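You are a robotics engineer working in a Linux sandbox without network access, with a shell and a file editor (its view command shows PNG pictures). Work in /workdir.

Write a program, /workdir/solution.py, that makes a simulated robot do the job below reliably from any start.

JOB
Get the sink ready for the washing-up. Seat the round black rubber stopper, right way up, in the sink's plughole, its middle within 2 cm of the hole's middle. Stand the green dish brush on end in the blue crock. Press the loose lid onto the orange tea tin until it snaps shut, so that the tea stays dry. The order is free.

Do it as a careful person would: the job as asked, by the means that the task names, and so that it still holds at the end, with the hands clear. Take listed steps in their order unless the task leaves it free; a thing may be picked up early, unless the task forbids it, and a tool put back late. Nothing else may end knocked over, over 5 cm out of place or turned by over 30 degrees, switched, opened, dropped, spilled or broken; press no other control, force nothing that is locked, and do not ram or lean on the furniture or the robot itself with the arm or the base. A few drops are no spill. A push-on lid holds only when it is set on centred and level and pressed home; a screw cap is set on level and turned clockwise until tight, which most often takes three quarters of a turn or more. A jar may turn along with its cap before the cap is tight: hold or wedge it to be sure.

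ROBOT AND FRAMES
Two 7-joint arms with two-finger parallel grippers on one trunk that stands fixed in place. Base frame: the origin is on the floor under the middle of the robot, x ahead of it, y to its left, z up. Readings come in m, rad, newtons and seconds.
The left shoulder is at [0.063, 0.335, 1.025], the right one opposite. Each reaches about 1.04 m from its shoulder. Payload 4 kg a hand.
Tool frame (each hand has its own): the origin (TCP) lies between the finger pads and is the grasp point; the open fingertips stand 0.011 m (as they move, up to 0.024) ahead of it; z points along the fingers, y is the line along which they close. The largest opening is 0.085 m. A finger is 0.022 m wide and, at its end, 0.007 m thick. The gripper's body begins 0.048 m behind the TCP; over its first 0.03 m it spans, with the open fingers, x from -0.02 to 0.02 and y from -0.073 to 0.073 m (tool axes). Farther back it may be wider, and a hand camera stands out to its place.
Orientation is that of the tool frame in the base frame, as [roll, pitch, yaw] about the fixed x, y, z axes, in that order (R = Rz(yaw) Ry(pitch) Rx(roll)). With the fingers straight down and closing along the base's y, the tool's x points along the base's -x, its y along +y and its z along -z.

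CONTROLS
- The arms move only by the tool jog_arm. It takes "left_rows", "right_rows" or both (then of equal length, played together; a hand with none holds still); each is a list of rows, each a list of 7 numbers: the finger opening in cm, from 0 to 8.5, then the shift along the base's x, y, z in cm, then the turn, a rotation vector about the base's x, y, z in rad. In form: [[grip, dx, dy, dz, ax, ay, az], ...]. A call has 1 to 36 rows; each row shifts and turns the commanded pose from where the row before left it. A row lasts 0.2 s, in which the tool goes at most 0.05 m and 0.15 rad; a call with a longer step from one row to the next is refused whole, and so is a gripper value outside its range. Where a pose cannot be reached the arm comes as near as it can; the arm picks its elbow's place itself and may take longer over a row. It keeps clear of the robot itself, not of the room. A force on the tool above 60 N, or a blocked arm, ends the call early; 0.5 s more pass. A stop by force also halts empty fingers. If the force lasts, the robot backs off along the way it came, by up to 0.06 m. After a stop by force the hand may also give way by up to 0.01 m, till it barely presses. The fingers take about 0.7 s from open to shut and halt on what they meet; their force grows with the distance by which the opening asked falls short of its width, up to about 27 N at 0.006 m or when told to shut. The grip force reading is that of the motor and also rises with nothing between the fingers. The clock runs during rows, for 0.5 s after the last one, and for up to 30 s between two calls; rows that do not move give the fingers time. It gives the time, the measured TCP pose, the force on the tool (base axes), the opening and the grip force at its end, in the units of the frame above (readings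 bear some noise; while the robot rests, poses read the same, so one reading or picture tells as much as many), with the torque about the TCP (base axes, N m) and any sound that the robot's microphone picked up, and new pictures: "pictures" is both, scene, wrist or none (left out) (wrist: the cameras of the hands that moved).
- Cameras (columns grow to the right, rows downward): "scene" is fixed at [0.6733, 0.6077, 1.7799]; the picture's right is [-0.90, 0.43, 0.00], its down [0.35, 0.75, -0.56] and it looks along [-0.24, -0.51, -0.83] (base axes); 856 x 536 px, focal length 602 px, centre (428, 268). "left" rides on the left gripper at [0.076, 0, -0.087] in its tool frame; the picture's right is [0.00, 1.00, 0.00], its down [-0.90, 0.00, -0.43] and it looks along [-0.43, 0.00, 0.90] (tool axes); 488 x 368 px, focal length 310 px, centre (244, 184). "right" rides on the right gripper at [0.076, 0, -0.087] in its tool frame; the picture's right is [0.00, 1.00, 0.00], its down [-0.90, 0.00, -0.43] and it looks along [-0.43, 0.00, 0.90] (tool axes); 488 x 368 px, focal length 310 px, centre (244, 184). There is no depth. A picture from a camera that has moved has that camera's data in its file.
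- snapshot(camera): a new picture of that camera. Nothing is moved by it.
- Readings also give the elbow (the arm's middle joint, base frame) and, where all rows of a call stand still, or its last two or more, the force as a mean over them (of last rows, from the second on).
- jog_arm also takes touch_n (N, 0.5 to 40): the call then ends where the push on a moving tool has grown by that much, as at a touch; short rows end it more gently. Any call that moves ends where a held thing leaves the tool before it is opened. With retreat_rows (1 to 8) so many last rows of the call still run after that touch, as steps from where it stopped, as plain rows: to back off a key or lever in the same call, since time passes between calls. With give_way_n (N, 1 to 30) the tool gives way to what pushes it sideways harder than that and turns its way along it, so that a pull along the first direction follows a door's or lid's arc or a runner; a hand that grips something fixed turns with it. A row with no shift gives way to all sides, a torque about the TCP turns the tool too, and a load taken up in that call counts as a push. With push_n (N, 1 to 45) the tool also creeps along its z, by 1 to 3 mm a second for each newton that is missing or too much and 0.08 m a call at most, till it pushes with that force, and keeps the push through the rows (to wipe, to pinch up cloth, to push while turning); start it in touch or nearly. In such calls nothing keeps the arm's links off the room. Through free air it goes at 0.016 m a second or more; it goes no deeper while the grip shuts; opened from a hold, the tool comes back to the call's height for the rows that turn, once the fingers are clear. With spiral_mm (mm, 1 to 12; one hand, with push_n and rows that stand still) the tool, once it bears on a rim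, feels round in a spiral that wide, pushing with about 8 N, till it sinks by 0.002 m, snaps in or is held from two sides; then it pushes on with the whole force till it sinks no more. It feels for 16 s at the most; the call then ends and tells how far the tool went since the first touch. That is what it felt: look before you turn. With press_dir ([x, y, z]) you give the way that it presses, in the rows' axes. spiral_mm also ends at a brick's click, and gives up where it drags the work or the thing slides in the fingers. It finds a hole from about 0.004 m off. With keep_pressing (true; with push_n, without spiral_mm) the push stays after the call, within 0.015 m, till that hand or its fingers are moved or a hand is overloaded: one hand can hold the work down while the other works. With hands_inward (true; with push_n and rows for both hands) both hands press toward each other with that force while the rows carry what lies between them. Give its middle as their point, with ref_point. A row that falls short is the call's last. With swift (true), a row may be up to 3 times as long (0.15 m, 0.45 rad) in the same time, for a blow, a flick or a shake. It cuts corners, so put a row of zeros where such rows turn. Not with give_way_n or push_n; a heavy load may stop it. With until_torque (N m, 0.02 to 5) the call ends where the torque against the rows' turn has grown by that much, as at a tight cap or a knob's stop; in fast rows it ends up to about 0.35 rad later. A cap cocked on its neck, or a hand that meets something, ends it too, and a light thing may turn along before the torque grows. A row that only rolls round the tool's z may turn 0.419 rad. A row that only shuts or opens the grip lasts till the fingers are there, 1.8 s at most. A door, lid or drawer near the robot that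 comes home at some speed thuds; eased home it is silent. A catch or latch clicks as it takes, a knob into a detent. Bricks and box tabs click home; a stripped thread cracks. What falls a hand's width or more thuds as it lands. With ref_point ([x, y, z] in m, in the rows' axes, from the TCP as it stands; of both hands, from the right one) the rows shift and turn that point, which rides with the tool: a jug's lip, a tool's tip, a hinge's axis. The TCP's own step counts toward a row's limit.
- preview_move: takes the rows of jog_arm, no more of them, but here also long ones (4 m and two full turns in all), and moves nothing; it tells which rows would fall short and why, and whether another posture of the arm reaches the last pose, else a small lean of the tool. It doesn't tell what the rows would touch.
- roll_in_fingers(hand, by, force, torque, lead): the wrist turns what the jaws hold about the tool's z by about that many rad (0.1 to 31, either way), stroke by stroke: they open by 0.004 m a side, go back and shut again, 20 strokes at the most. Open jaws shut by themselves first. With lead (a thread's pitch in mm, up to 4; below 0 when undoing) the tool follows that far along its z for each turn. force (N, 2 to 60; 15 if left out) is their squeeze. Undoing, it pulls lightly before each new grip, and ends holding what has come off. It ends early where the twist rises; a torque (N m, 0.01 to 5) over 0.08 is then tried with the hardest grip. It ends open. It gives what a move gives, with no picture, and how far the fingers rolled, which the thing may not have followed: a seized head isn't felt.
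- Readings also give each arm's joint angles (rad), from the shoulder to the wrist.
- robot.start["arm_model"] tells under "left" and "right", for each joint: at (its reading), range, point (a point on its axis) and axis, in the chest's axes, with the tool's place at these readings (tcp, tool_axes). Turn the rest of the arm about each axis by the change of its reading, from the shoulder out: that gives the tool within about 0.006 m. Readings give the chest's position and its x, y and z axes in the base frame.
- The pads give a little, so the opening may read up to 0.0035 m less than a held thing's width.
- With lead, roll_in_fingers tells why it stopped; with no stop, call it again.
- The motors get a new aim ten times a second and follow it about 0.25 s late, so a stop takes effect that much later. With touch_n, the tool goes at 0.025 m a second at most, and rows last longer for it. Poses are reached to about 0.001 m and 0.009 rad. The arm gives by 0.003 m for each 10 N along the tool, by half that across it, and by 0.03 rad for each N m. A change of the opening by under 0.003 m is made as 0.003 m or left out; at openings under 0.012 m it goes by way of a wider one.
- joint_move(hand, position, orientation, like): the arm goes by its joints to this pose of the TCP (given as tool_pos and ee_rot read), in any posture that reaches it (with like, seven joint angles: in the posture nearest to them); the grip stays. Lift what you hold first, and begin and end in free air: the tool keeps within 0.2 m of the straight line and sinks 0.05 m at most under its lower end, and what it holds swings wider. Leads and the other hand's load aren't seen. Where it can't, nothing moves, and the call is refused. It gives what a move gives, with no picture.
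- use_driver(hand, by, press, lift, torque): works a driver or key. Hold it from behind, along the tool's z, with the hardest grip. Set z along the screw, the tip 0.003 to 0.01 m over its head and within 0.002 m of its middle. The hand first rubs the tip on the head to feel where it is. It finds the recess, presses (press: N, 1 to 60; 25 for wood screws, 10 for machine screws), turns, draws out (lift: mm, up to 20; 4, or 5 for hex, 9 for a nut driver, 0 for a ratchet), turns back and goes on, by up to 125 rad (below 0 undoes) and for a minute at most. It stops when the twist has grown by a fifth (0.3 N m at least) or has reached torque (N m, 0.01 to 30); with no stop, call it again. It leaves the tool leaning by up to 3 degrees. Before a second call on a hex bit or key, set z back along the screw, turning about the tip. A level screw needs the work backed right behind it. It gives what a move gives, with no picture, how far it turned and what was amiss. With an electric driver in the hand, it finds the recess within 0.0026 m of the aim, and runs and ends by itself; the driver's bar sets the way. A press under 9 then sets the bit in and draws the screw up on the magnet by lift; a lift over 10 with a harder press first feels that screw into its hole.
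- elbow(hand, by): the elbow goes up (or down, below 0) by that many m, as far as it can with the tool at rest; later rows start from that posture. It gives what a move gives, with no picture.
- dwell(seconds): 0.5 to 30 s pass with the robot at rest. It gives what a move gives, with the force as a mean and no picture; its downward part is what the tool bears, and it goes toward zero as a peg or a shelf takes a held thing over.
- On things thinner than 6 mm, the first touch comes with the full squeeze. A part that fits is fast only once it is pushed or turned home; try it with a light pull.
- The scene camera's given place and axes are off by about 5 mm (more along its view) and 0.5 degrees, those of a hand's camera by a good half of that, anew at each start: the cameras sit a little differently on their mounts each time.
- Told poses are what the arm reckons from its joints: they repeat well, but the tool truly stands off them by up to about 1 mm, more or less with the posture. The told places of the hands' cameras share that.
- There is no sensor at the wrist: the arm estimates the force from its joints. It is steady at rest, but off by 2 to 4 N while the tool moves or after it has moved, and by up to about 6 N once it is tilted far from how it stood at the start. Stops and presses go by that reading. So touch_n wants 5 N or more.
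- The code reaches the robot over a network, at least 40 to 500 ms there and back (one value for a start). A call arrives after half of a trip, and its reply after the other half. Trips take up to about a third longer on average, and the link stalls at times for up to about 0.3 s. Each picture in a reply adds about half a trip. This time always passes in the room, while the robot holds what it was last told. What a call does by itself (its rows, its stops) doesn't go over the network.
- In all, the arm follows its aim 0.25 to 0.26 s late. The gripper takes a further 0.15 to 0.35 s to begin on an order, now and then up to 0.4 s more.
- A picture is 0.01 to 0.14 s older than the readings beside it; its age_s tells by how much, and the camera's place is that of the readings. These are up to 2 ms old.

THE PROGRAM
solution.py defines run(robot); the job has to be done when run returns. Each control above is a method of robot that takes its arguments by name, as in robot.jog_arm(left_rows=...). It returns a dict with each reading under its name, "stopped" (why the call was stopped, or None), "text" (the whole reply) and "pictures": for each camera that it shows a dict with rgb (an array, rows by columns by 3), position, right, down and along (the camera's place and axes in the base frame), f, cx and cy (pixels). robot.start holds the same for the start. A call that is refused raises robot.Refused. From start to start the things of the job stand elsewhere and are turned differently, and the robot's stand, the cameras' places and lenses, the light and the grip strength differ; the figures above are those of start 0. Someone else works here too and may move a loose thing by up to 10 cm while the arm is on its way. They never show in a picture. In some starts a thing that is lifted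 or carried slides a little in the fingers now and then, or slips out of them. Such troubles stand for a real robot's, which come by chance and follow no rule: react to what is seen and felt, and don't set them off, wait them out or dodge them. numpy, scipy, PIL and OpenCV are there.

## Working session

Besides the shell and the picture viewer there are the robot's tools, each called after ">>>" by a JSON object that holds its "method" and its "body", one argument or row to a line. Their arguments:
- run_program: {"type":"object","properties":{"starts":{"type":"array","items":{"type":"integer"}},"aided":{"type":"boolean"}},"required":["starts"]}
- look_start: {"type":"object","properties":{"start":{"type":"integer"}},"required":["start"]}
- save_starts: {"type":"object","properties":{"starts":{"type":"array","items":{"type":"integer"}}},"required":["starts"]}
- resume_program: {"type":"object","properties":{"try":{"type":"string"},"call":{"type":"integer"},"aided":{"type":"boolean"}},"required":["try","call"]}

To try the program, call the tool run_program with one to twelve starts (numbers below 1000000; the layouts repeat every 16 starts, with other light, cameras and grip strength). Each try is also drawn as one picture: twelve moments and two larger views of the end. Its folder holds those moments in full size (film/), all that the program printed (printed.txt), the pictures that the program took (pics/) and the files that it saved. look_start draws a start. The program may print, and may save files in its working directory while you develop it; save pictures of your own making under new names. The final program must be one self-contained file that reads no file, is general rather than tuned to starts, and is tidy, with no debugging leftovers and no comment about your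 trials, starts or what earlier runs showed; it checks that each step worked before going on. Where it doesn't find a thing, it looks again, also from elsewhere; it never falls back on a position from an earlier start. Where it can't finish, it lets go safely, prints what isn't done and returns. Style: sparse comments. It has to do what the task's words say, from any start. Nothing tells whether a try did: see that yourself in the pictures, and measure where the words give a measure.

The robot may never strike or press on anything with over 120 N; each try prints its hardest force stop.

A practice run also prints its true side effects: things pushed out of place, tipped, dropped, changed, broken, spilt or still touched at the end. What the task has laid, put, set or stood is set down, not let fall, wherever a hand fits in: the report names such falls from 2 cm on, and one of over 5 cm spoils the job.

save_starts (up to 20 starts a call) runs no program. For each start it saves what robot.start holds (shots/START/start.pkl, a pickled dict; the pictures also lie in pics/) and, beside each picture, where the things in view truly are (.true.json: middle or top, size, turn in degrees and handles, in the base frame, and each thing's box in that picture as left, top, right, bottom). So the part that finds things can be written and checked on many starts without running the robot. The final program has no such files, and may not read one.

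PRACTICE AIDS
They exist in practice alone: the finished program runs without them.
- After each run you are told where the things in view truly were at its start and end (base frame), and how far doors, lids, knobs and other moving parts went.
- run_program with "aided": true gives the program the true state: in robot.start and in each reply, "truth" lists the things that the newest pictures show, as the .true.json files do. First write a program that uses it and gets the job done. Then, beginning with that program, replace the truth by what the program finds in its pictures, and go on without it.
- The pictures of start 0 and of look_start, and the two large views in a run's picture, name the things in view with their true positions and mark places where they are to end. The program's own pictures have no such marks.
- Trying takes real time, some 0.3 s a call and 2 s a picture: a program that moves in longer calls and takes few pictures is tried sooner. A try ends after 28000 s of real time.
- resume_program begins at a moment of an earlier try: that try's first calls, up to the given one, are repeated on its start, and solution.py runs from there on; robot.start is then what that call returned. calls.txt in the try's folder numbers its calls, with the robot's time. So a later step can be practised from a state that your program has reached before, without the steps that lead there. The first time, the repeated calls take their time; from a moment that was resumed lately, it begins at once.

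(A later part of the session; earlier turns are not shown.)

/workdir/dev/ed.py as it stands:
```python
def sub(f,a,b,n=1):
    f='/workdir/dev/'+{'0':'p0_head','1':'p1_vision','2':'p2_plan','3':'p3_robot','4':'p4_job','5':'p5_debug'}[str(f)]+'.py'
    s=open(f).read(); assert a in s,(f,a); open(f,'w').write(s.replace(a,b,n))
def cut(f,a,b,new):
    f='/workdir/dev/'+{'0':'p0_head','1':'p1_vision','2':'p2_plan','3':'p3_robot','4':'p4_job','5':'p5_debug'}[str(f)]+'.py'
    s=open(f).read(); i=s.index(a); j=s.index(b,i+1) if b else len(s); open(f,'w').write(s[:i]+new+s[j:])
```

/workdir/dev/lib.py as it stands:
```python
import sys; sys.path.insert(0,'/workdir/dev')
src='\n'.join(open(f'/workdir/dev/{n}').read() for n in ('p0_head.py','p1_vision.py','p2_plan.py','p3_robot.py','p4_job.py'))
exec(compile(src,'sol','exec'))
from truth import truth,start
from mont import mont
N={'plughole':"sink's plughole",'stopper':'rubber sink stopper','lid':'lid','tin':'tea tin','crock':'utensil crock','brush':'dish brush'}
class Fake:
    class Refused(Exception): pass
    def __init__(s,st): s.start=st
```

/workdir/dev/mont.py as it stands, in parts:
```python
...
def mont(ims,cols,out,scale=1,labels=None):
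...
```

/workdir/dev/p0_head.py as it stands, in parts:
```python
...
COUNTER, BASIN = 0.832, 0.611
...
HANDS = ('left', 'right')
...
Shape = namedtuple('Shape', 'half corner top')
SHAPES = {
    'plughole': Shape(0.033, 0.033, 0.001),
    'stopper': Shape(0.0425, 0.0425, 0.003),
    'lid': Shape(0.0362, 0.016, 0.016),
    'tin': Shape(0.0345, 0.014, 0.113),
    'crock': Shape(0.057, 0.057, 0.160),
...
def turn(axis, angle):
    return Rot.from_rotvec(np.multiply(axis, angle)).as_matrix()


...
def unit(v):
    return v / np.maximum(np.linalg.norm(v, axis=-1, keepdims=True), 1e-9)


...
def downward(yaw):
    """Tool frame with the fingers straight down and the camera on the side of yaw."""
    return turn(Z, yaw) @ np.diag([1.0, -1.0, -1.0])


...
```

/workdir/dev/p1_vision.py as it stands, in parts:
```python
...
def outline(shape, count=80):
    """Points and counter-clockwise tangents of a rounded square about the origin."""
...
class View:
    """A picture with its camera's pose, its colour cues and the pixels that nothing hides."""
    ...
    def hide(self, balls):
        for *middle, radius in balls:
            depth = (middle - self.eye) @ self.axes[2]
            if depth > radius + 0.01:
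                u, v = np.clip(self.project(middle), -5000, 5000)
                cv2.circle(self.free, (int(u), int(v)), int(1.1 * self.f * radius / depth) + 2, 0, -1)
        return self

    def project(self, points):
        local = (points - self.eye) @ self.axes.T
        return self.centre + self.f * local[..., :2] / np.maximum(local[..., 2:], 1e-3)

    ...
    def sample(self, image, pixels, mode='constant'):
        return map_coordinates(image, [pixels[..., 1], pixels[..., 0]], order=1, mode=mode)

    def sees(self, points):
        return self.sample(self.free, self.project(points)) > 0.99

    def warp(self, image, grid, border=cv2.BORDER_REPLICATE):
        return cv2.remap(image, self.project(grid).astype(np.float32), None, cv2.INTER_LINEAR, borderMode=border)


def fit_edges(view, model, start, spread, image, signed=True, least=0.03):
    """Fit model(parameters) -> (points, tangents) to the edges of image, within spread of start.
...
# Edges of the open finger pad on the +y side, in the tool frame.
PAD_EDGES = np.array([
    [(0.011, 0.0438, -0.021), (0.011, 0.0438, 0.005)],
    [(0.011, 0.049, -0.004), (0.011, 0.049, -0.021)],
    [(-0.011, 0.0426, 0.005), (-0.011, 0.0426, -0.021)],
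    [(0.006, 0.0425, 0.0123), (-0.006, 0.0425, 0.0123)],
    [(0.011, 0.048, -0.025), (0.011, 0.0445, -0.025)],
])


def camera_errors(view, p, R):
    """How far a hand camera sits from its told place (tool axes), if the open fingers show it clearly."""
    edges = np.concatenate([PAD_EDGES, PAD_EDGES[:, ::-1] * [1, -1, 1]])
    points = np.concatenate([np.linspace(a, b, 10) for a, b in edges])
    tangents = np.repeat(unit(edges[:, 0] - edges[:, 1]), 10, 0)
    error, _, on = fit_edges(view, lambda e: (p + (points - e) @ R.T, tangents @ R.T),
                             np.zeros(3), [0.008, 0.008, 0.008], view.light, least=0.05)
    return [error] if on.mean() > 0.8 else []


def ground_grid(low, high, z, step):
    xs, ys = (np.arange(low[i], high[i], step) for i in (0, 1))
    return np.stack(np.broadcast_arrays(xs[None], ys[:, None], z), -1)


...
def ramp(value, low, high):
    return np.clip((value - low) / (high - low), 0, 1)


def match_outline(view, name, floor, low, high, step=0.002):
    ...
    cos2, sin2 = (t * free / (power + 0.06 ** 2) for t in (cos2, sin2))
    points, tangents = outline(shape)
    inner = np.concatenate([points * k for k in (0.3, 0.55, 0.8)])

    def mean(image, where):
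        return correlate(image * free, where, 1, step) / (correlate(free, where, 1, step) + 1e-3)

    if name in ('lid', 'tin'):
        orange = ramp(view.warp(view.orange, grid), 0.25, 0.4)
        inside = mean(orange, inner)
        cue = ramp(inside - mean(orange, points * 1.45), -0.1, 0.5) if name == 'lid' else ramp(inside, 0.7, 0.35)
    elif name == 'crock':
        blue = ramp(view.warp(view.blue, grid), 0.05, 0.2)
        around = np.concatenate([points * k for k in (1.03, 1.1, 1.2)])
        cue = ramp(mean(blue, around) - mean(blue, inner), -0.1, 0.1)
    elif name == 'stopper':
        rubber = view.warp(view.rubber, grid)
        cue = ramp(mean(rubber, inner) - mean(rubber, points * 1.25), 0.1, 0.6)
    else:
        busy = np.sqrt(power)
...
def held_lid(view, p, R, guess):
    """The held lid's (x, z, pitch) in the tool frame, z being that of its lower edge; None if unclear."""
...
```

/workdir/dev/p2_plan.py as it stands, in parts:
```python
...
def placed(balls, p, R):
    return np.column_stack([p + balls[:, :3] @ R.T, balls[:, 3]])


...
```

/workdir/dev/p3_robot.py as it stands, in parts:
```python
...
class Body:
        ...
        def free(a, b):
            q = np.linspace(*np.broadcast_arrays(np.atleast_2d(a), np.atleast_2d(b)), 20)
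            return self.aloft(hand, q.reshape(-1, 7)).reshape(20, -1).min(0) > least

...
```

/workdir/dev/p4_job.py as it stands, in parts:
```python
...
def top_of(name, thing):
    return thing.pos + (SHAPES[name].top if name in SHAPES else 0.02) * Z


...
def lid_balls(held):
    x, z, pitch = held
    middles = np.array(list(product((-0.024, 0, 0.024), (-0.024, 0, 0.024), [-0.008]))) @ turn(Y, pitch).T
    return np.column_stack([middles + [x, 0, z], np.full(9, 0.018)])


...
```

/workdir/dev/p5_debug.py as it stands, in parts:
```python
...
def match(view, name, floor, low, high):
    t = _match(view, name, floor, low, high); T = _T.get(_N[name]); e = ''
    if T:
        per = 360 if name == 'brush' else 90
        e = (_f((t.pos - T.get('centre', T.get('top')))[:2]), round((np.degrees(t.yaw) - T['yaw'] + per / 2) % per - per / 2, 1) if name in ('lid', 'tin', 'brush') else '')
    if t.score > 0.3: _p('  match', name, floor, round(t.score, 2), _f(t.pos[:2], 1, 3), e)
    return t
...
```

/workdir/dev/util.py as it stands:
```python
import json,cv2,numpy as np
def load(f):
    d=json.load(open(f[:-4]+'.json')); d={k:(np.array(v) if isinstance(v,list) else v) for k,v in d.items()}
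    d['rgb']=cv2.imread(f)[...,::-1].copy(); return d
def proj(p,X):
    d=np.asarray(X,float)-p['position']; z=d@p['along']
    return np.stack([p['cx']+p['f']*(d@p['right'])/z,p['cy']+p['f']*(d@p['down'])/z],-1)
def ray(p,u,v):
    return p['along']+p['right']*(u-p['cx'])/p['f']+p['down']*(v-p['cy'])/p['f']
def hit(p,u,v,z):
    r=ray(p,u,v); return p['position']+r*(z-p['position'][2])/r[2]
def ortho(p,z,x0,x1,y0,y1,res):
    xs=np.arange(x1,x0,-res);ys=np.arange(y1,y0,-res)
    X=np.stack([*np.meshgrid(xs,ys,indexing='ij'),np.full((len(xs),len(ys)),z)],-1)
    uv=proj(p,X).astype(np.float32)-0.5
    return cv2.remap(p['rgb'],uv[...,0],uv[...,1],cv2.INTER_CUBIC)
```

```bash
cd /workdir; grep -E "match lid|TROUBLE|stop " runs/009_start32/log.txt | cut -c1-170 | head -14; echo; grep -E "lid|TROUBLE|stop |tin" runs/009_start35/log.txt | cut -c1-170 | head -50
```

```text
[0]   match lid 0.832 0.89 [0.533, 0.377] ([3.4, 7.5], (-0.4))
[14] seat_stopper TROUBLE the stopper has been moved
[35]    stop jog_arm stopped in row 2 (right hand): the force on the tool changed by as muc None [0.6866, -0.3357, 0.6465] [3.2, 2.8, -2.0]
[45]   match lid 0.832 0.91 [0.534, 0.362] ([3.7, -7.7], (-0.0))
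[49]   match lid 0.832 0.8 [0.535, 0.371] ([4.7, 0.6], (0.4))
[51]   match lid 0.832 0.83 [0.526, 0.374] ([-4.2, 4.3], (0.4))
[53]   match lid 0.832 0.84 [0.524, 0.373] ([-6.3, 2.9], (-0.3))
[56]    stop jog_arm stopped in row 2 (left hand): the force on the tool changed by as much None [0.5235, 0.3723, 0.8567] [-0.5, 1.8, -0.8]
[56] close_tin TROUBLE a finger came down on the lid
[60]   match lid 0.832 0.92 [0.534, 0.368] ([4.0, -2.0], (0.0))
[62]   match lid 0.832 0.77 [0.534, 0.371] ([4.3, 0.6], (0.5))
[64]   match lid 0.832 0.84 [0.525, 0.374] ([-4.7, 3.8], (-0.1))
[66]   match lid 0.832 0.83 [0.526, 0.373] ([-3.7, 3.3], (0.0))
[68]    stop jog_arm stopped in row 2 (left hand): the force on the tool changed by as much None [0.5271, 0.3729, 0.8576] [-1.3, -1.1, 0.4]

[0]   match tin 0.832 0.59 [0.653, -0.219] ([300.7, -513.5], (-17.4))
[0]   match tin 0.832 0.77 [0.353, 0.295] ([0.9, 0.0], (1.0))
[0]   match lid 0.832 0.89 [0.484, 0.374] 
[2] begin ('a resting place', 'right', (0.98), [0.36, -0.42, 1.25], [0.0, 0.0, -1.0], '') 0.0s
[5]   match tin 0.832 0.9 [0.353, 0.294] ([0.7, -1.2], (0.1))
[14]   match lid 0.832 0.94 [0.483, 0.366] ([3.0, -3.7], (0.3))
[18] begin ('a resting place', 'right', (1.04), [0.36, -0.42, 1.25], [0.0, 0.0, -1.0], '') 0.4s
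[21] begin ('the lid', 'left', (1.4), [0.483, 0.366, 1.092], [0.0, 0.0, -1.0], '') 0.0s
[22]   match lid 0.832 0.93 [0.486, 0.367] ([5.6, -2.6], (-0.2))
[24]   match lid 0.832 0.91 [0.483, 0.369] ([2.9, -1.5], (0.0))
[28]    T lid [0.483, 0.37, 0.866] -90.0 0
[28] picked lid [0.0, 14.2, 0.0]
[29]    T lid [0.484, 0.369, 0.896] -90.0 0
[30]    T lid [0.481, 0.367, 1.086] -90.0 0
[31]    T lid [0.396, 0.321, 1.073] -134.0 1
[32]    T lid [0.303, 0.292, 1.043] -178.0 0
[32] begin ('the tin', 'left', (0.16), [0.303, 0.292, 1.049], [0.0, 0.0, -1.0], '') 0.0s
[33] held_lid ([0.0, 14.2, 0.0], [4.9, 12.0, -14.4], [0.6, 0.1, 6.5]) 0.0s
[33]   match tin 0.832 0.91 [0.354, 0.294] ([1.6, -0.9], (0.2))
[34]    T lid [0.355, 0.3, 0.974] -178.0 10
[35]    T lid [0.354, 0.299, 0.956] -178.0 10
[36]    T tea tin [0.347, 0.291, 0.889] 92.0 0
[36]    T lid [0.347, 0.292, 0.955] -178.0 11
[37]    T lid [0.346, 0.291, 0.947] -178.0 1
[38]    T lid [0.346, 0.29, 0.941] -178.0 0
[38]    stop jog_arm stopped in row 5 (left hand): the force on the tool changed by as much None [0.3454, 0.2904, 0.9465] [2.6, -0.3, 1.6]
[41]   match lid 0.9319999999999999 0.48 [0.352, 0.291] ([5.5, 1.1], (-1.4))
[41] close_tin TROUBLE the lid is not where it was
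[45]   match lid 0.832 0.57 [0.348, 0.288] ([2.0, -2.0], (-2.0))
[47]   match lid 0.832 0.43 [0.336, 0.308] ([-10.0, 18.0], (3.0))
[50]   match lid 0.832 0.61 [0.344, 0.218] ([-2.3, -72.2], (-0.7))
[52]   match lid 0.832 0.43 [0.366, 0.302] ([20.0, 12.0], (-2.0))
[54]   match lid 0.832 0.54 [0.359, 0.301] ([13.0, 11.3], (-0.1))
[56]   match lid 0.832 0.67 [0.385, 0.216] ([39.1, -73.7], (1.0))
[59]   match lid 0.832 0.44 [0.352, 0.302] ([6.0, 12.0], (-2.0))
[61]   match lid 0.832 0.55 [0.356, 0.268] ([10.0, -22.0], (3.0))
[64]   match lid 0.832 0.59 [0.281, 0.312] ([-65.1, 22.1], (2.3))
[67]   match lid 0.832 0.47 [0.408, 0.244] ([62.2, -46.1], (-1.7))
[70]   match lid 0.832 0.45 [0.362, 0.443] ([16.3, 152.8], (1.1))
[78]   match lid 0.832 0.52 [0.328, 0.258] ([-18.0, -32.0], (3.0))
[81]   match lid 0.832 0.58 [0.387, 0.327] ([40.9, 37.0], (1.5))
[85]   match lid 0.832 0.44 [0.259, 0.242] ([-87.2, -48.4], (-2.1))
[88]   match lid 0.832 0.45 [0.372, 0.39] ([26.3, 99.8], (0.6))
[94]   match lid 0.832 0.46 [0.359, 0.231] ([13.0, -58.8], (-0.6))
[99]   match lid 0.832 0.38 [0.358, 0.366] ([12.0, 76.0], (-2.0))
[106]   match lid 0.832 0.48 [0.36, 0.294] ([14.0, 4.0], (-2.0))
[110]   match lid 0.832 0.59 [0.363, 0.268] ([16.6, -22.0], (0.1))
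[113] begin ('a resting place', 'right', (1.08), [0.36, -0.42, 1.25], [0.0, 0.0, -1.0], [0.1, -0.0, 0.2, 0.0, -0.0, -0.0, 0.0]) 0.4s
[113] begin TROUBLE no free way to the lid
[113] close_tin TROUBLE no free way to the lid
```

```bash
cd /workdir; cat > dev/data.py <<'E'
from lib import *
import glob,pickle,json,os
from util import load
def views(run):
    """(View, record, picture) for each look of a run"""
    recs=pickle.load(open(run+'/views.pkl','rb'))
    fs=[f for f in sorted(glob.glob(run+'/pics/*.png')) if 'scene' not in f]
    out=[]
    for r,f in zip(recs,fs):
        pic=load(f); v=View(pic); assert np.linalg.norm(v.eye-r['eye'])<.02,(f,v.eye,r['eye'])
        v.told=v.eye; v.eye=r['eye']; v.free=np.unpackbits(r['free'])[:v.free.size].reshape(v.free.shape).astype(np.float32)
        v.rgb=pic['rgb']; v.file=f; v.rec=r; v.pic=pic
        out.append(v)
    return out
def draw(im,v,pts,col,k,org,r=1):
    for u in (v.project(pts)-org+.5)*k-.5:
        if np.abs(u).max()<1e4: cv2.circle(im,(int(round(u[0]*16)),int(round(u[1]*16))),r*16,col,-1,cv2.LINE_AA,4)
def crop(v,centre,rad,size=360):
    c=v.project(centre); h=int(v.f*rad/((centre-v.eye)@v.axes[2]))
    org=np.round(c-h).astype(int); k=size/(2*h)
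    M=np.array([[k,0,(-org[0]+.5)*k-.5],[0,k,(-org[1]+.5)*k-.5]])
    return cv2.warpAffine(v.rgb[...,::-1].copy(),M,(size,size),flags=cv2.INTER_CUBIC),k,org
E
cat > dev/tl.py <<'E'
from data import *
ims=[];L=[]
for run,calls in (('009_start32',(45,49,51,53)),('009_start35',(14,24,33,41)),('008_start1',(35,41,49,68))):
    for v in views('/workdir/runs/'+run):
        if v.rec['call'] not in calls: continue
        t=v.rec['truth']['lid']; c=np.array(t['centre']); im,k,org=crop(v,c,.06)
        pts=outline(SHAPES['lid'])[0]@turn(Z,np.radians(t['yaw'])).T
        draw(im,v,pts+c+.007*Z,(0,255,0),k,org); draw(im,v,pts+c-.009*Z,(255,255,0),k,org)
        ims.append(im);L.append(f"{run[-7:]} {v.rec['call']} {((v.eye-v.told)@v.rec['pose'][1]*1000).round(1)}")
mont(ims,4,'/workdir/view/m.png',1,L)
E
cd dev; python3 tl.py
```

```text
(no output)
```

View /workdir/view/m.png

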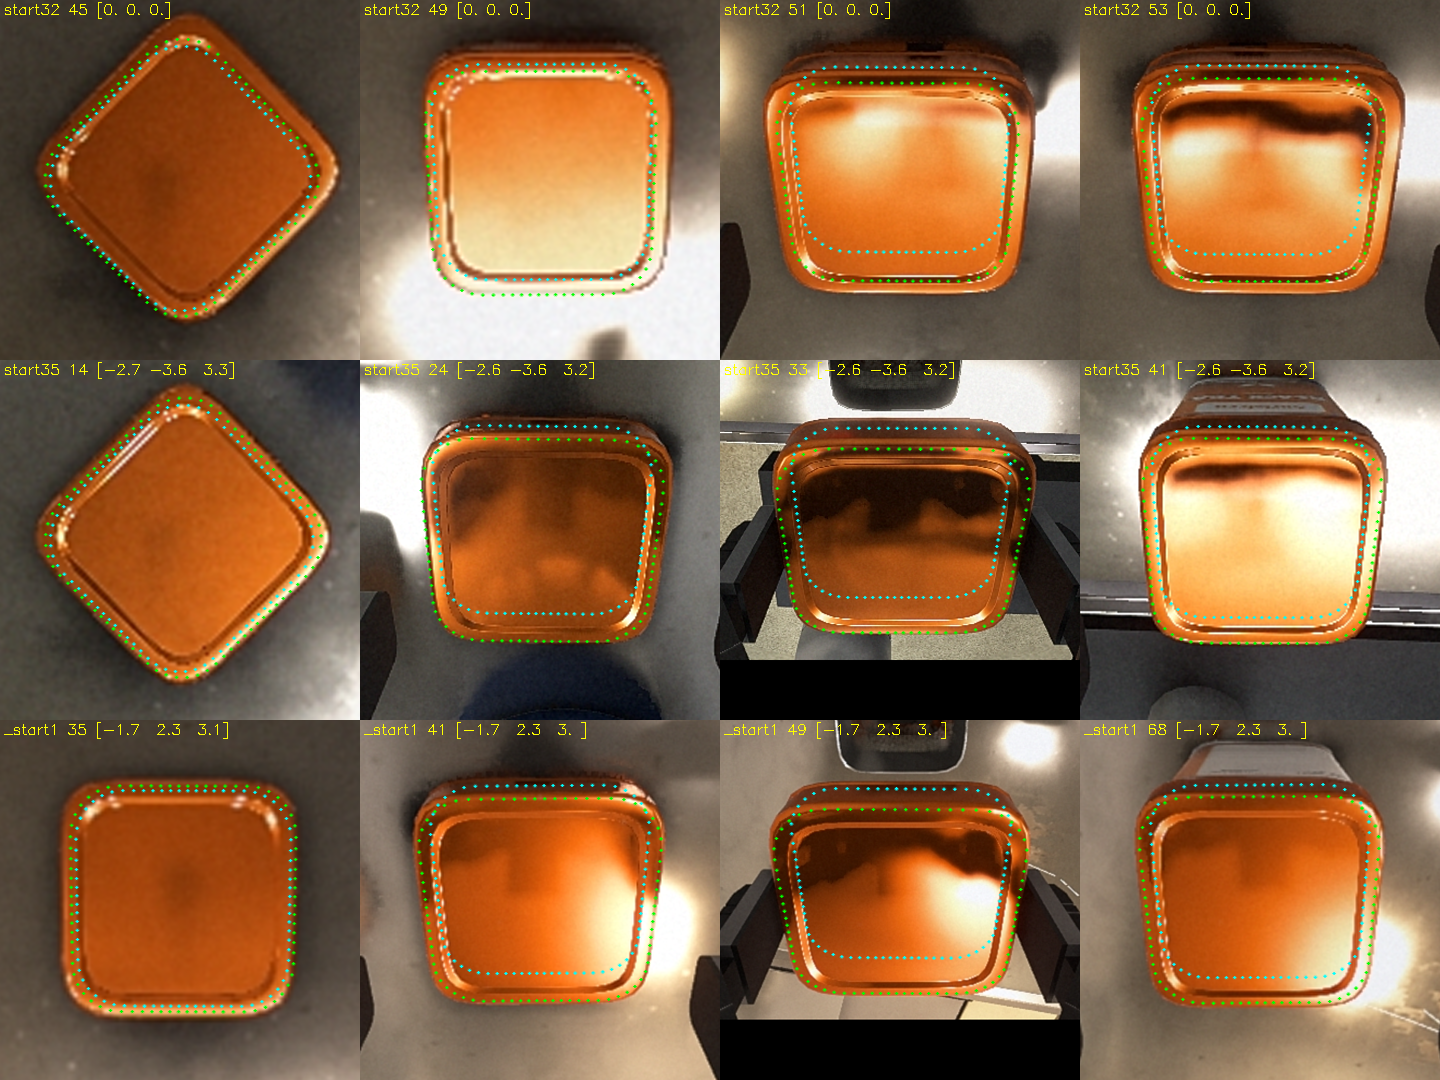

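```bash
cd /workdir/dev; cat > tc.py <<'E'
from data import *
for run in sorted(glob.glob('/workdir/runs/00[89]*')):
    V=views(run)
    for h in HANDS:
        out=[]
        for v in [v for v in V if v.rec['hand']==h and v.rec['width']>.083][:6]:
            w=View(v.pic); p,R=v.rec['pose']
            edges = np.concatenate([PAD_EDGES, PAD_EDGES[:, ::-1] * [1, -1, 1]])
            points = np.concatenate([np.linspace(a, b, 10) for a, b in edges])
            tangents = np.repeat(unit(edges[:, 0] - edges[:, 1]), 10, 0)
            e,_,on=fit_edges(w, lambda e: (p + (points - e) @ R.T, tangents @ R.T), np.zeros(3), [0.008, 0.008, 0.008], w.light, least=0.05)
            out.append(f"{v.rec['width']*1000:.1f}{(e*1000).round(1).tolist()}{on.mean():.2f}")
        print(run[-7:],h,w.f,' '.join(out[:5]))
E
python3 tc.py
```

```text
_start1 left 309.5 85.2[-1.6, 2.2, 3.1]1.00 85.2[-1.7, 2.3, 3.1]1.00 85.2[-2.1, 2.5, 2.9]0.99 85.2[-1.9, 2.3, 3.0]1.00 85.2[-1.0, 2.2, 2.9]1.00
_start1 right 309.5 85.2[2.5, -2.0, -0.5]1.00 85.2[2.3, -2.2, -0.7]0.83 85.2[3.1, -2.1, -1.0]1.00
start32 left 309.5 85.1[-5.1, 0.0, -2.1]0.39 85.1[-4.9, -0.3, -2.0]0.40 85.1[-5.1, -0.4, -1.8]0.46 85.1[-4.9, -0.4, -0.0]0.58 85.1[-4.7, 0.0, 2.0]0.49
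start32 right 309.5 85.1[-0.7, -3.5, 1.2]0.99 85.1[-0.3, -3.1, 1.8]0.87 85.1[-0.8, -3.4, 0.9]0.93 85.1[-1.1, -3.9, 1.0]0.93
start34 left 309.5 85.2[-1.4, 0.6, 0.5]1.00 85.2[-1.8, 0.4, 0.6]1.00 85.2[-1.9, 0.1, 0.1]0.98 85.2[-1.3, 0.0, 0.6]1.00 85.2[-1.6, 0.8, 0.5]0.98
start34 right 309.5 85.2[0.6, 1.9, 3.1]0.99 85.2[1.2, 2.1, 3.3]0.99 85.2[0.4, 1.6, 3.3]0.90 85.2[0.7, 1.9, 3.0]1.00 85.2[0.7, 1.7, 3.4]1.00
start35 left 309.5 85.1[-2.6, -3.6, 3.2]1.00 85.1[-2.9, -3.6, 2.9]1.00 85.1[-2.2, -4.1, 3.3]0.90 85.1[-3.0, -3.4, 3.3]1.00 85.1[-2.6, -4.1, 3.0]0.97
start35 right 309.5 85.1[-1.0, -2.2, 2.4]0.98 85.1[-1.2, -2.1, 1.9]0.95 85.1[-1.3, -2.1, 1.9]0.96 85.1[-0.9, -2.2, 2.1]0.98 85.1[-0.8, -2.0, 2.5]0.97
start36 left 309.5 85.1[-1.2, -2.8, 7.1]1.00 85.1[-1.1, -2.7, 7.1]0.99 85.1[-1.2, -2.7, 7.2]1.00 85.1[-0.8, -2.6, 7.4]1.00 85.1[-1.2, -2.5, 6.9]1.00
start36 right 309.5 85.1[-2.4, -0.2, 0.4]0.88 85.1[-2.2, 0.3, 0.9]0.79 85.1[-2.0, -0.6, 0.1]0.94 85.1[-2.1, -0.8, 0.0]1.00
start37 left 309.5 85.1[1.5, -2.2, 3.2]1.00 85.1[1.2, -2.2, 3.1]1.00 85.1[1.6, -1.9, 3.1]1.00 85.1[1.4, -2.2, 3.3]0.99 85.1[1.3, -2.0, 3.2]0.95
start37 right 309.5 85.1[-1.1, 0.4, 1.1]1.00 85.1[-0.9, 0.4, 1.1]0.87 85.1[-1.1, 0.3, 0.9]0.98 84.8[-0.7, 0.1, 0.7]0.98
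start38 left 309.5 85.3[1.0, 1.6, 1.1]1.00 85.3[0.9, 1.4, 1.1]1.00 85.3[1.0, 1.9, 0.5]1.00 85.3[1.2, 1.5, 0.9]0.92 85.3[1.1, 1.6, 0.6]1.00
start38 right 309.5 85.3[-2.2, -0.8, 0.3]0.97 85.3[-1.9, -0.8, 0.1]0.88 85.3[-2.1, -0.8, 0.2]0.91
```

```bash
cd /workdir/dev; cat > tc2.py <<'E'
from data import *
ims=[]
for run,i in (('009_start32',0),('009_start32',3),('009_start36',0),('009_start36',2)):
    v=[v for v in views('/workdir/runs/'+run) if v.rec['hand']=='left'][i]
    w=View(v.pic); p,R=v.rec['pose']
    edges = np.concatenate([PAD_EDGES, PAD_EDGES[:, ::-1] * [1, -1, 1]])
    points = np.concatenate([np.linspace(a, b, 10) for a, b in edges])
    tangents = np.repeat(unit(edges[:, 0] - edges[:, 1]), 10, 0)
    e,_,on=fit_edges(w, lambda e: (p + (points - e) @ R.T, tangents @ R.T), np.zeros(3), [0.008, 0.008, 0.008], w.light, least=0.05)
    org=np.array([0,200]);k=3
    im=cv2.resize((255*(v.rgb[200:,:,::-1]/255.)**.6).astype(np.uint8),None,fx=k,fy=k,interpolation=cv2.INTER_CUBIC)
    P=p+(points-e)@R.T
    draw(im,w,P[on],(0,255,0),k,org);draw(im,w,P[~on],(0,0,255),k,org)
    ims.append(im)
mont(ims[:3],1,'/workdir/view/m.png',.85)
E
python3 tc2.py
```

```text
(no output)
```

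View /workdir/view/m.png

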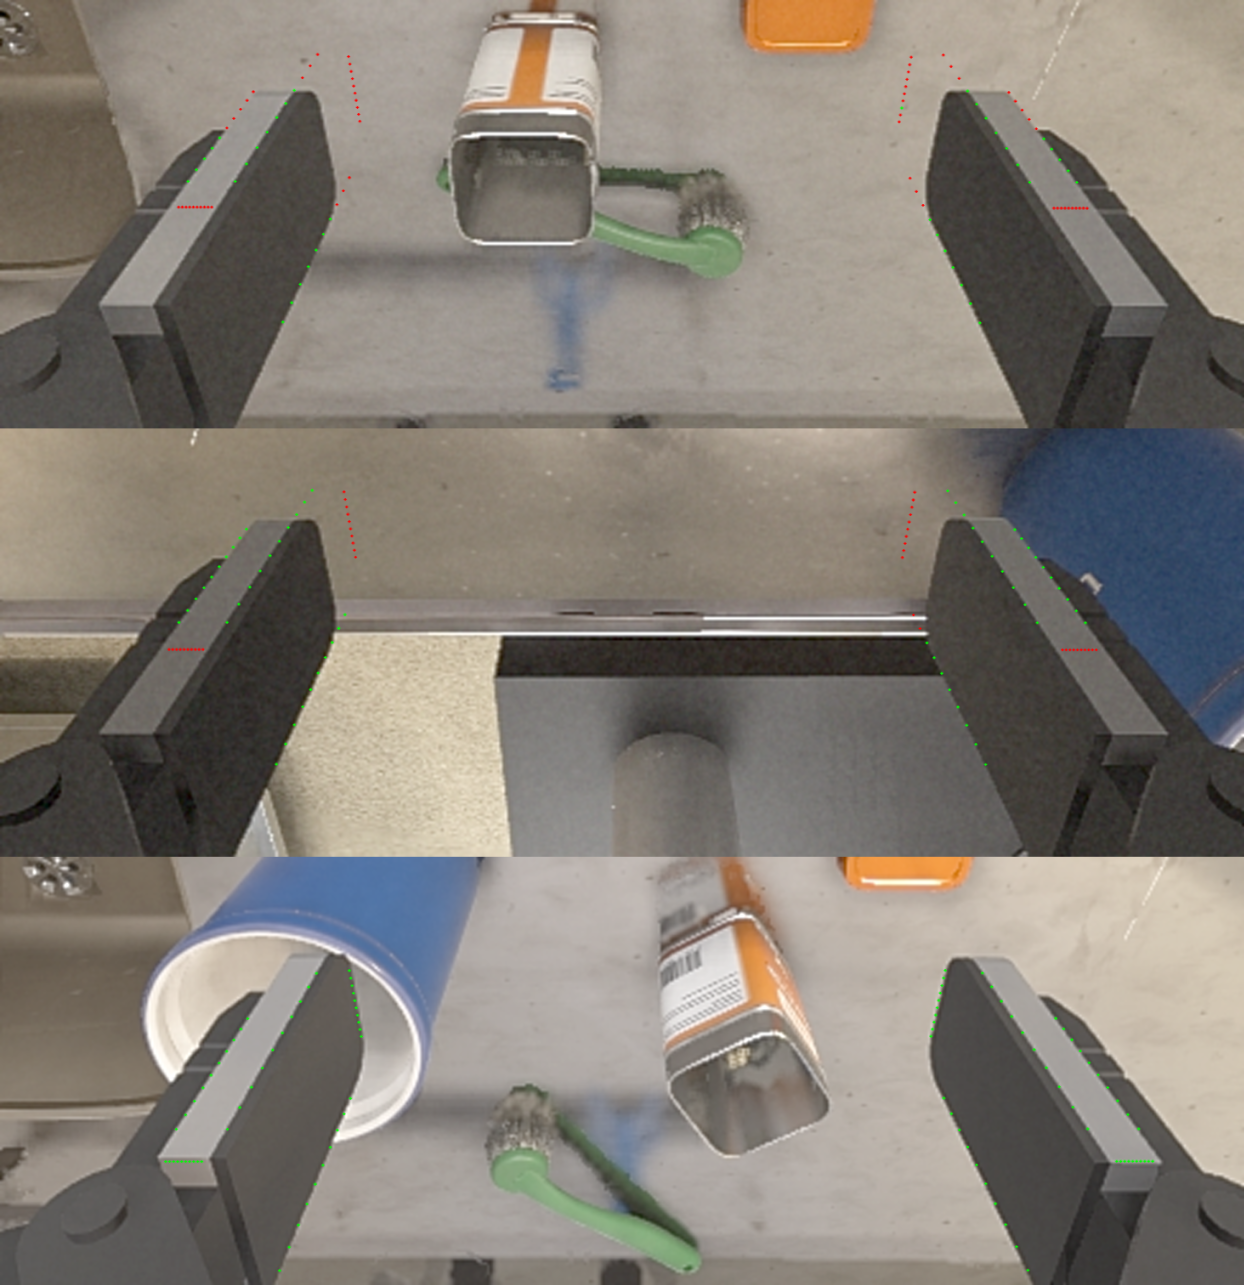

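```bash
cd /workdir/dev; python3 - <<'E'
from ed import *
cut(1,"    error, _, on = fit_edges(view, lambda e","def ground_grid",'''    fits = [fit_edges(view, lambda e: (p + (points - e) @ R.T, tangents @ R.T),
                      [0, 0, z], [0.009, 0.009, 0.006], view.light, least=0.05) for z in (-0.009, 0, 0.009)]
    error, _, on = max(fits, key=lambda fit: fit[2].sum())
    return [error] if on.mean() > 0.8 else []


''')
E
cat > ba.py <<'E'
from data import *
edges = np.concatenate([PAD_EDGES, PAD_EDGES[:, ::-1] * [1, -1, 1]])
FP = np.concatenate([np.linspace(a, b, 10) for a, b in edges]); FT = np.repeat(unit(edges[:, 0] - edges[:, 1]), 10, 0)
cams=[];obs=[]
for run in sorted(glob.glob('/workdir/runs/0*')):
    if not os.path.exists(run+'/views.pkl'): continue
    V=views(run)
    for h in ('left',):
        W=[v for v in V if v.rec['hand']==h]
        E=sum((camera_errors(View(v.pic),*v.rec['pose']) for v in W[:5] if v.rec['width']>.0845),[])
        e=np.median(E,0); print(run[-7:],h,len(E),(e*1000).round(1))
        k=len(cams);cams.append(e); n=0
        for v in W[:16]:
            p,R=v.rec['pose']; v.eye=v.told+R@e; v.R=R; v.axes0=v.axes.copy()
            if v.rec['width']>.0845 and n<3: obs.append((k,v,'f',None)); n+=1
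            T=v.rec['truth']
            for nm in('lid','tin'):
                t=T.get(N[nm])
                if not t or t['tilt']>1: continue
                c=np.array(t['centre'])
                if nm=='lid' and (v.rec['held'] is not None or c[2]>.95): continue
                if nm=='tin' and T.get('lid',{'centre':[0,0,0]})['centre'][2]>.9 and v.rec['held'] is None: continue
                if not v.sees(c+outline(SHAPES[nm])[0]+(nm=='tin')*.056*Z).mean()>.7 or np.linalg.norm(c-v.eye)>.42: continue
                obs.append((k,v,nm,t))
print(len(obs))
G0=np.array([.039,.016,.005,.0345,.014,.0, 0,0,0]) # lid half, corner, z; tin half, corner,dz; finger dx, dy(half), dz
def model(o,g):
    k,v,nm,t=o
    if nm=='f':
        p,R=v.rec['pose']; return p+(FP+np.c_[np.full(100,g[6]),np.sign(FP[:,1])*g[7],np.full(100,g[8])])@R.T,FT@R.T
    c=np.array(t['centre']); Rz=turn(Z,np.radians(t['yaw']))
    if nm=='lid':
        P,Tn=outline(Shape(g[0],g[1],0)); return P@Rz.T+c+g[2]*Z,Tn@Rz.T
    P,Tn=outline(Shape(g[3],g[4],0)); return P@Rz.T+[c[0],c[1],.945+g[5]],Tn@Rz.T
def setcam(o,x):
    k,v=o[:2]; c=x[9+6*k:15+6*k]; v.eye=v.told+v.R@c[:3]; v.axes=v.axes0@turn(v.R@c[3:],1).T
x=np.r_[G0,np.concatenate([np.r_[e,0,0,0] for e in cams])]
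for width in(6,4,3):
    data=[]
    for o in obs:
        setcam(o,x); v=o[1]; P,Tn=model(o,x)
        px=v.project(P); al=unit(v.project(P+1e-4*Tn)-px); nr=np.stack([-al[:,1],al[:,0]],1)
        off=np.arange(-width,width+.01,.25); pr=px[:,None]+nr[:,None]*off[:,None]
        img=v.orange if o[2]=='lid' else v.light
        fall=v.sample(img,pr-nr[:,None],'nearest')-v.sample(img,pr+nr[:,None],'nearest')
        if o[2]=='tin': fall=np.maximum(fall,0)
        b=fall.argmax(1); ok=(fall.max(1)>.06)&(np.abs(off[b])<width)
        if o[2]!='f': ok&=v.sees(P)
        if o[2]=='lid': ok&=((v.eye-P)*np.cross(Tn,Z)).sum(1)<0.0
        data.append((px+nr*off[b,None],nr,ok))
    def res(x,split=False):
        r=[]
        for o,(g,nr,ok) in zip(obs,data):
            setcam(o,x); r.append(((o[1].project(model(o,x)[0])-g)*nr).sum(1)[ok]*(1 if o[2]=='f' else .5))
        if split: return r
        C=x[9:].reshape(-1,6)
        return np.concatenate(r+[(C[:,:3]/.003).ravel(),(C[:,3:]/.005).ravel(),(x[:9]-G0)/.003])
    x=least_squares(res,x,loss='soft_l1',f_scale=.7,x_scale=.001,max_nfev=12).x
    print((x[:9]*1000).round(2))
print((x[9:].reshape(-1,6)*1000).round(1))
for nm in('f','lid','tin'):
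    r=np.concatenate([r for o,r in zip(obs,res(x,True)) if o[2]==nm]); print(nm,len(r),np.median(np.abs(r)).round(2))
E
time python3 ba.py
```

```text
_start1 left 5 [-1.7  2.3  3. ]
start32 left 5 [-5.  -0.3 10.6]
start34 left 5 [-1.6  0.4  0.5]
start35 left 5 [-2.6 -3.6  3.2]
start36 left 5 [-1.2 -2.7  7.1]
start37 left 5 [ 1.4 -2.2  3.2]
start38 left 5 [1.  1.6 0.9]
90
[38.69 15.51  9.5  36.96 14.9   2.64  1.    0.1  -4.79]
[38.86 15.7   9.77 37.46 15.65  2.66  1.07  0.09 -5.47]
[39.07 15.95  9.33 37.51 15.78  2.4   0.98  0.05 -5.37]
[[-0.9  1.4 -2.6 -7.   2.8 -3.8]
 [-3.8  1.1  5.   8.7 -2.1  7.7]
 [-0.9  0.1 -5.2  1.9  2.8 -4.5]
 [-1.3 -3.4 -2.1  6.8 -4.2 -1.9]
 [-0.1 -3.4  1.7  0.8 -0.8 -7.5]
 [ 2.  -0.5 -2.7  6.5  7.9 11.3]
 [ 1.7  0.5 -4.7 -6.3  4.3 -6.1]]
f 2091 0.29
lid 2793 0.36
tin 1337 0.22
real	0m19.676s
user	0m22.705s
sys	0m1.254s
```

```bash
cd /workdir/dev; grep -E "stopper" ../runs/009_start36/log.txt | head -8 | cut -c1-150;  grep -E "brush" ../runs/009_start35/log.txt | tail -4| cut -c1-150; grep -E "plan" ../runs/009_start35/log.txt | tail -16 | cut -c1-50 | tr '\n' ' '
sed -i 's/(x\[:9\]-G0)\/.003\]/(x[:9]-G0)\/np.r_[[.003]*6,1e-5,1e-3,1e-5]]/; s/^G0=.*/G0=np.array([.039,.016,.005,.037,.015,.0, 0.0003,0,-.002])/' ba.py; python3 ba.py | sed -n '11p;19,30p'
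```

```text
[7]   match stopper 0.611 0.9 [0.424, -0.268] ([3.9, 1.7], '')
[10] begin ('the stopper', 'right', (0.83), [0.472, -0.366, 1.072], [0.0, 0.0, -1.0], '') 0.0s
[13]    T rubber sink stopper [0.397, -0.338, 0.627] -89.0 0
[14]   match stopper 0.611 0.87 [0.398, -0.337] ([1.3, 1.3], '')
[14] seat_stopper TROUBLE the stopper has been moved
[21]   match stopper 0.611 0.95 [0.401, -0.336] ([3.7, 1.6], '')
[25] begin ('the stopper', 'right', (1.25), [0.472, -0.366, 1.072], [0.0, 0.0, -1.0], '') 0.3s
[29]   match stopper 0.611 0.86 [0.397, -0.34] ([-0.5, -1.7], '')
[404] stand_brush TROUBLE no free way to the brush
[407]   match brush 0.832 1.0 [0.667, 0.144] ([-1.2, 2.3], (-0.0))
[409] begin TROUBLE no free way to the brush
[409] stand_brush TROUBLE no free way to the brush
[30] plan ('left', 8, 38, (0.16)) 0.0s [113] plan ('left', 12, 0, None) 0.0s [256] plan ('left', 12, 0, None) 0.0s [281] plan ('left', 12, 7, (5.13)) 0.0s [384] plan ('left', 78, 0, None) 0.0s [384] plan ('right', 78, 0, None) 0.0s [389] plan ('left', 78, 0, None) 0.0s [389] plan ('right', 78, 0, None) 0.0s [394] plan ('left', 78, 0, None) 0.0s [394] plan ('right', 78, 0, None) 0.0s [399] plan ('left', 78, 0, None) 0.0s [399] plan ('right', 78, 0, None) 0.0s [404] plan ('left', 78, 0, None) 0.0s [404] plan ('right', 78, 0, None) 0.0s [409] plan ('left', 78, 0, None) 0.0s [409] plan ('right', 78, 0, None) 0.0s [38.94 15.75  6.94 37.24 15.4   0.42  0.31  0.24 -2.03]
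f 2091 0.41
lid 2770 0.42
tin 1319 0.31
```

```bash
cd /workdir/dev; python3 - <<'E'
from ed import *
sub(0,"Shape(0.0362, 0.016, 0.016)","Shape(0.039, 0.016, 0.016)")
sub(0,"Shape(0.0345, 0.014, 0.113)","Shape(0.0365, 0.015, 0.113)")
cut(1,"PAD_EDGES = ","def camera_errors",'''PAD_EDGES = np.array([
    [(0.0113, 0.044, -0.023), (0.0113, 0.044, 0.003)],
    [(0.0113, 0.0492, -0.006), (0.0113, 0.0492, -0.023)],
    [(-0.0107, 0.0428, 0.003), (-0.0107, 0.0428, -0.023)],
    [(0.0063, 0.0427, 0.0103), (-0.0057, 0.0427, 0.0103)],
    [(0.0113, 0.0482, -0.027), (0.0113, 0.0447, -0.027)],
])


''')
sub(1,'''        cue = ramp(inside - mean(orange, points * 1.45), -0.1, 0.5) if name == 'lid' else ramp(inside, 0.7, 0.35)
''','''        rim = np.maximum(inside, mean(orange, points * 0.92))
        cue = ramp(rim - mean(orange, points * 1.45), -0.1, 0.5) if name == 'lid' else ramp(inside, 0.7, 0.35)
''')
sub(1,"ramp(view.warp(view.orange, grid), 0.25, 0.4)","ramp(view.warp(view.orange, grid), 0.2, 0.35)")
E
cat >> data.py <<'E'
def recal(V):
    for h in HANDS:
        W=[v for v in V if v.rec['hand']==h]
        E=sum((camera_errors(View(v.pic),*v.rec['pose']) for v in [v for v in W if v.rec['width']>.0845][:4]),[])
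        for v in W: v.eye=v.told+v.rec['pose'][1]@np.median(E,0)
    return V
def runs(pat='0*'):
    return [r for r in sorted(glob.glob('/workdir/runs/'+pat)) if os.path.exists(r+'/views.pkl')]
E
cat > te.py <<'E'
from data import *
for run in runs(sys.argv[1]):
    V=recal(views(run)); out={'lid':[],'held':[],'tin':[],'ontin':[]}
    for v in V[:22]:
        T=v.rec['truth']; p,R=v.rec['pose']
        if 'lid' not in T or v.rec['hand']!='left': continue
        c=np.array(T['lid']['centre'])
        def err(t,n):
            e=R.T@np.r_[(t.pos-T[N[n]]['centre'])[:2],0]
            return f"{t.score:.2f}({e[0]*1000:.1f},{e[1]*1000:.1f},{(np.degrees(t.yaw)-T[N[n]]['yaw']+45)%90-45:.1f})"
        if v.rec['held'] is not None and v.rec['width']>.07 and np.linalg.norm(c-p)<.03:
            h=held_lid(v,p,R,[0,.0145,0]); b=R.T@(c-p)+[0,0,.009]
            out['held'].append(None if h is None else f"({(h[0]-b[0])*1000:.1f},{(h[1]-b[2])*1000:.1f},{np.degrees(h[2]):.1f}/{T['lid']['tilt']})")
            v.hide(placed(lid_balls([0,.0145,0]),p,R)); k=np.array(T['tea tin']['centre'])[:2]
            out['tin'].append(err(match(v,'tin',COUNTER,k-.13,k+.13),'tin'))
        elif np.linalg.norm(c-p)<.1:
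            out['lid' if c[2]<.9 else 'ontin'].append(err(match(v,'lid',c[2]-.009,c[:2]-.13,c[:2]+.13),'lid'))
    print(run[-7:],*[f"{k}: {' '.join(map(str,x[:4]))}" for k,x in out.items() if x])
E
python3 te.py '0*'
```

```text
_start1 lid: 0.85(-0.3,-0.7,-0.3) held: (-1.5,1.6,-2.2/0) (-0.5,0.6,-1.2/2) tin: 0.89(-1.2,-0.7,-0.3) 0.84(-1.1,-1.6,-0.5) ontin: 0.85(-0.6,-0.0,-0.9)
start32 lid: 0.87(-0.4,0.9,-1.4) 0.87(-0.7,1.1,-0.3) 0.89(0.8,0.4,2.2) 0.89(-0.2,1.0,-1.3)
start34
start35 lid: 0.88(0.0,1.8,-1.5) held: (0.2,-0.3,-0.2/0) tin: 0.92(0.6,1.3,-2.0) ontin: 0.87(0.2,0.4,-0.4)
start36 lid: 0.85(0.2,-0.5,-0.2) held: (-0.6,1.2,-2.5/0) tin: 0.92(0.1,1.2,-1.2) ontin: 0.87(0.0,0.7,-0.3)
start37 lid: 0.88(-2.0,0.5,0.3) held: (-1.2,0.7,-2.0/0) tin: 0.91(-2.2,0.9,0.1) ontin: 0.90(-2.2,0.3,-0.2)
start38 lid: 0.82(-1.0,-0.7,-0.0) 0.82(-0.7,-0.5,0.5) held: (-1.7,1.4,-2.1/0) tin: 0.91(0.2,0.1,0.1) ontin: 0.92(-0.7,0.2,-0.4)
```

```bash
cd /workdir/dev; cat > tl.py <<'E'
from data import *
ims=[];L=[]
for run,calls in (('009_start32',((51,'lid'),(64,'lid'))),('009_start35',((24,'lid'),(33,'tin'),(33,'held'))),('009_start36',((0,'held'),))):
    V=recal(views('/workdir/runs/'+run))
    for call,n in calls:
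        v=[v for v in V if v.rec['call']==call or (call==0 and v.rec['held'] is not None and v.rec['width']>.07)][0]; p,R=v.rec['pose']
        t=v.rec['truth'][N.get(n,'lid')]; c=np.array(t['centre'])
        if n=='held':
            h=held_lid(v,p,R,[0,.0145,0]); F=R@turn(Y,h[2])@downward(0); P=outline(SHAPES['lid'])[0]
            im,k,org=crop(v,c,.058,480)
            draw(im,v,p+R@[h[0],0,h[1]]+P@F.T,(255,255,0),k,org);draw(im,v,p+R@[h[0],0,h[1]]+(P+.016*Z)@F.T,(0,255,0),k,org)
        else:
            f=match(v,n,COUNTER,c[:2]-.1,c[:2]+.1); top=top_of(n,f)
            im,k,org=crop(v,top,.055,480); draw(im,v,outline(SHAPES[n])[0]@turn(Z,f.yaw).T+top,(0,255,0),k,org)
        ims.append(im)
mont(ims,3,'/workdir/view/m.png',1)
E
python3 tl.py
```

```text
Traceback (most recent call last):
  File "/workdir/dev/tl.py", line 9, in <module>
    h=held_lid(v,p,R,[0,.0145,0]); F=R@turn(Y,h[2])@downward(0); P=outline(SHAPES['lid'])[0]
                                              ~^^^
TypeError: 'NoneType' object is not subscriptable
```

View /workdir/view/m.png

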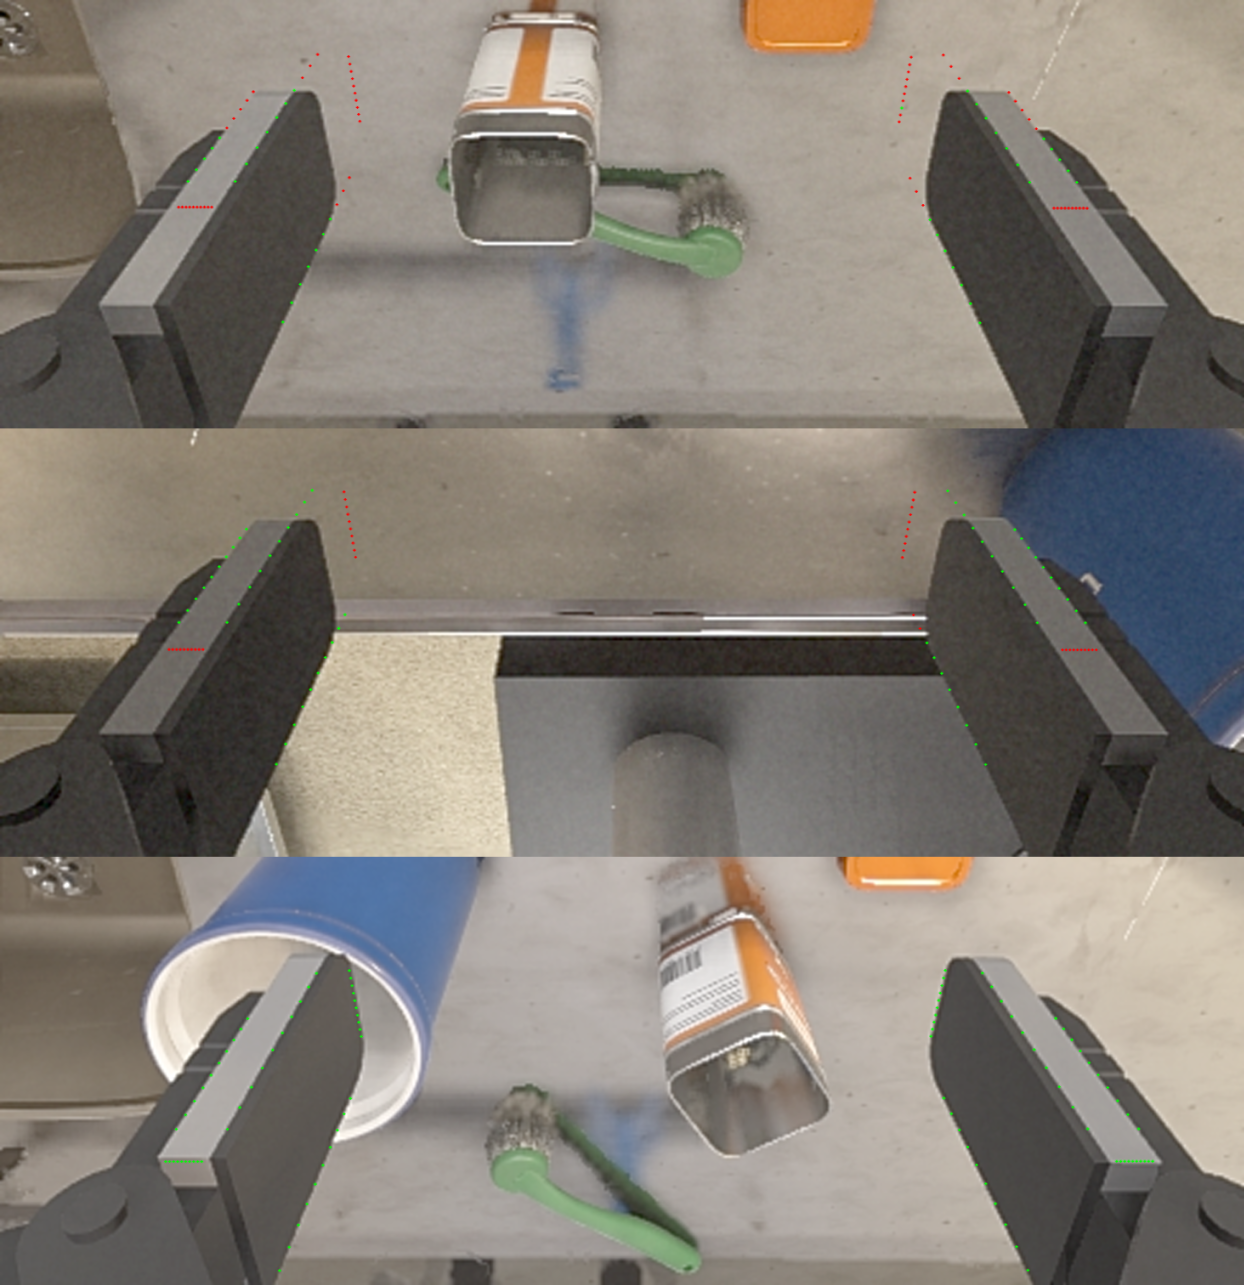

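```bash
cd /workdir/dev; sed -i "s/and v.rec\['width'\]>.07)/and .07<v.rec['width']<.083)/" tl.py; python3 tl.py
```

```text
Traceback (most recent call last):
  File "/workdir/dev/tl.py", line 9, in <module>
    h=held_lid(v,p,R,[0,.0145,0]); F=R@turn(Y,h[2])@downward(0); P=outline(SHAPES['lid'])[0]
                                              ~^^^
TypeError: 'NoneType' object is not subscriptable
```

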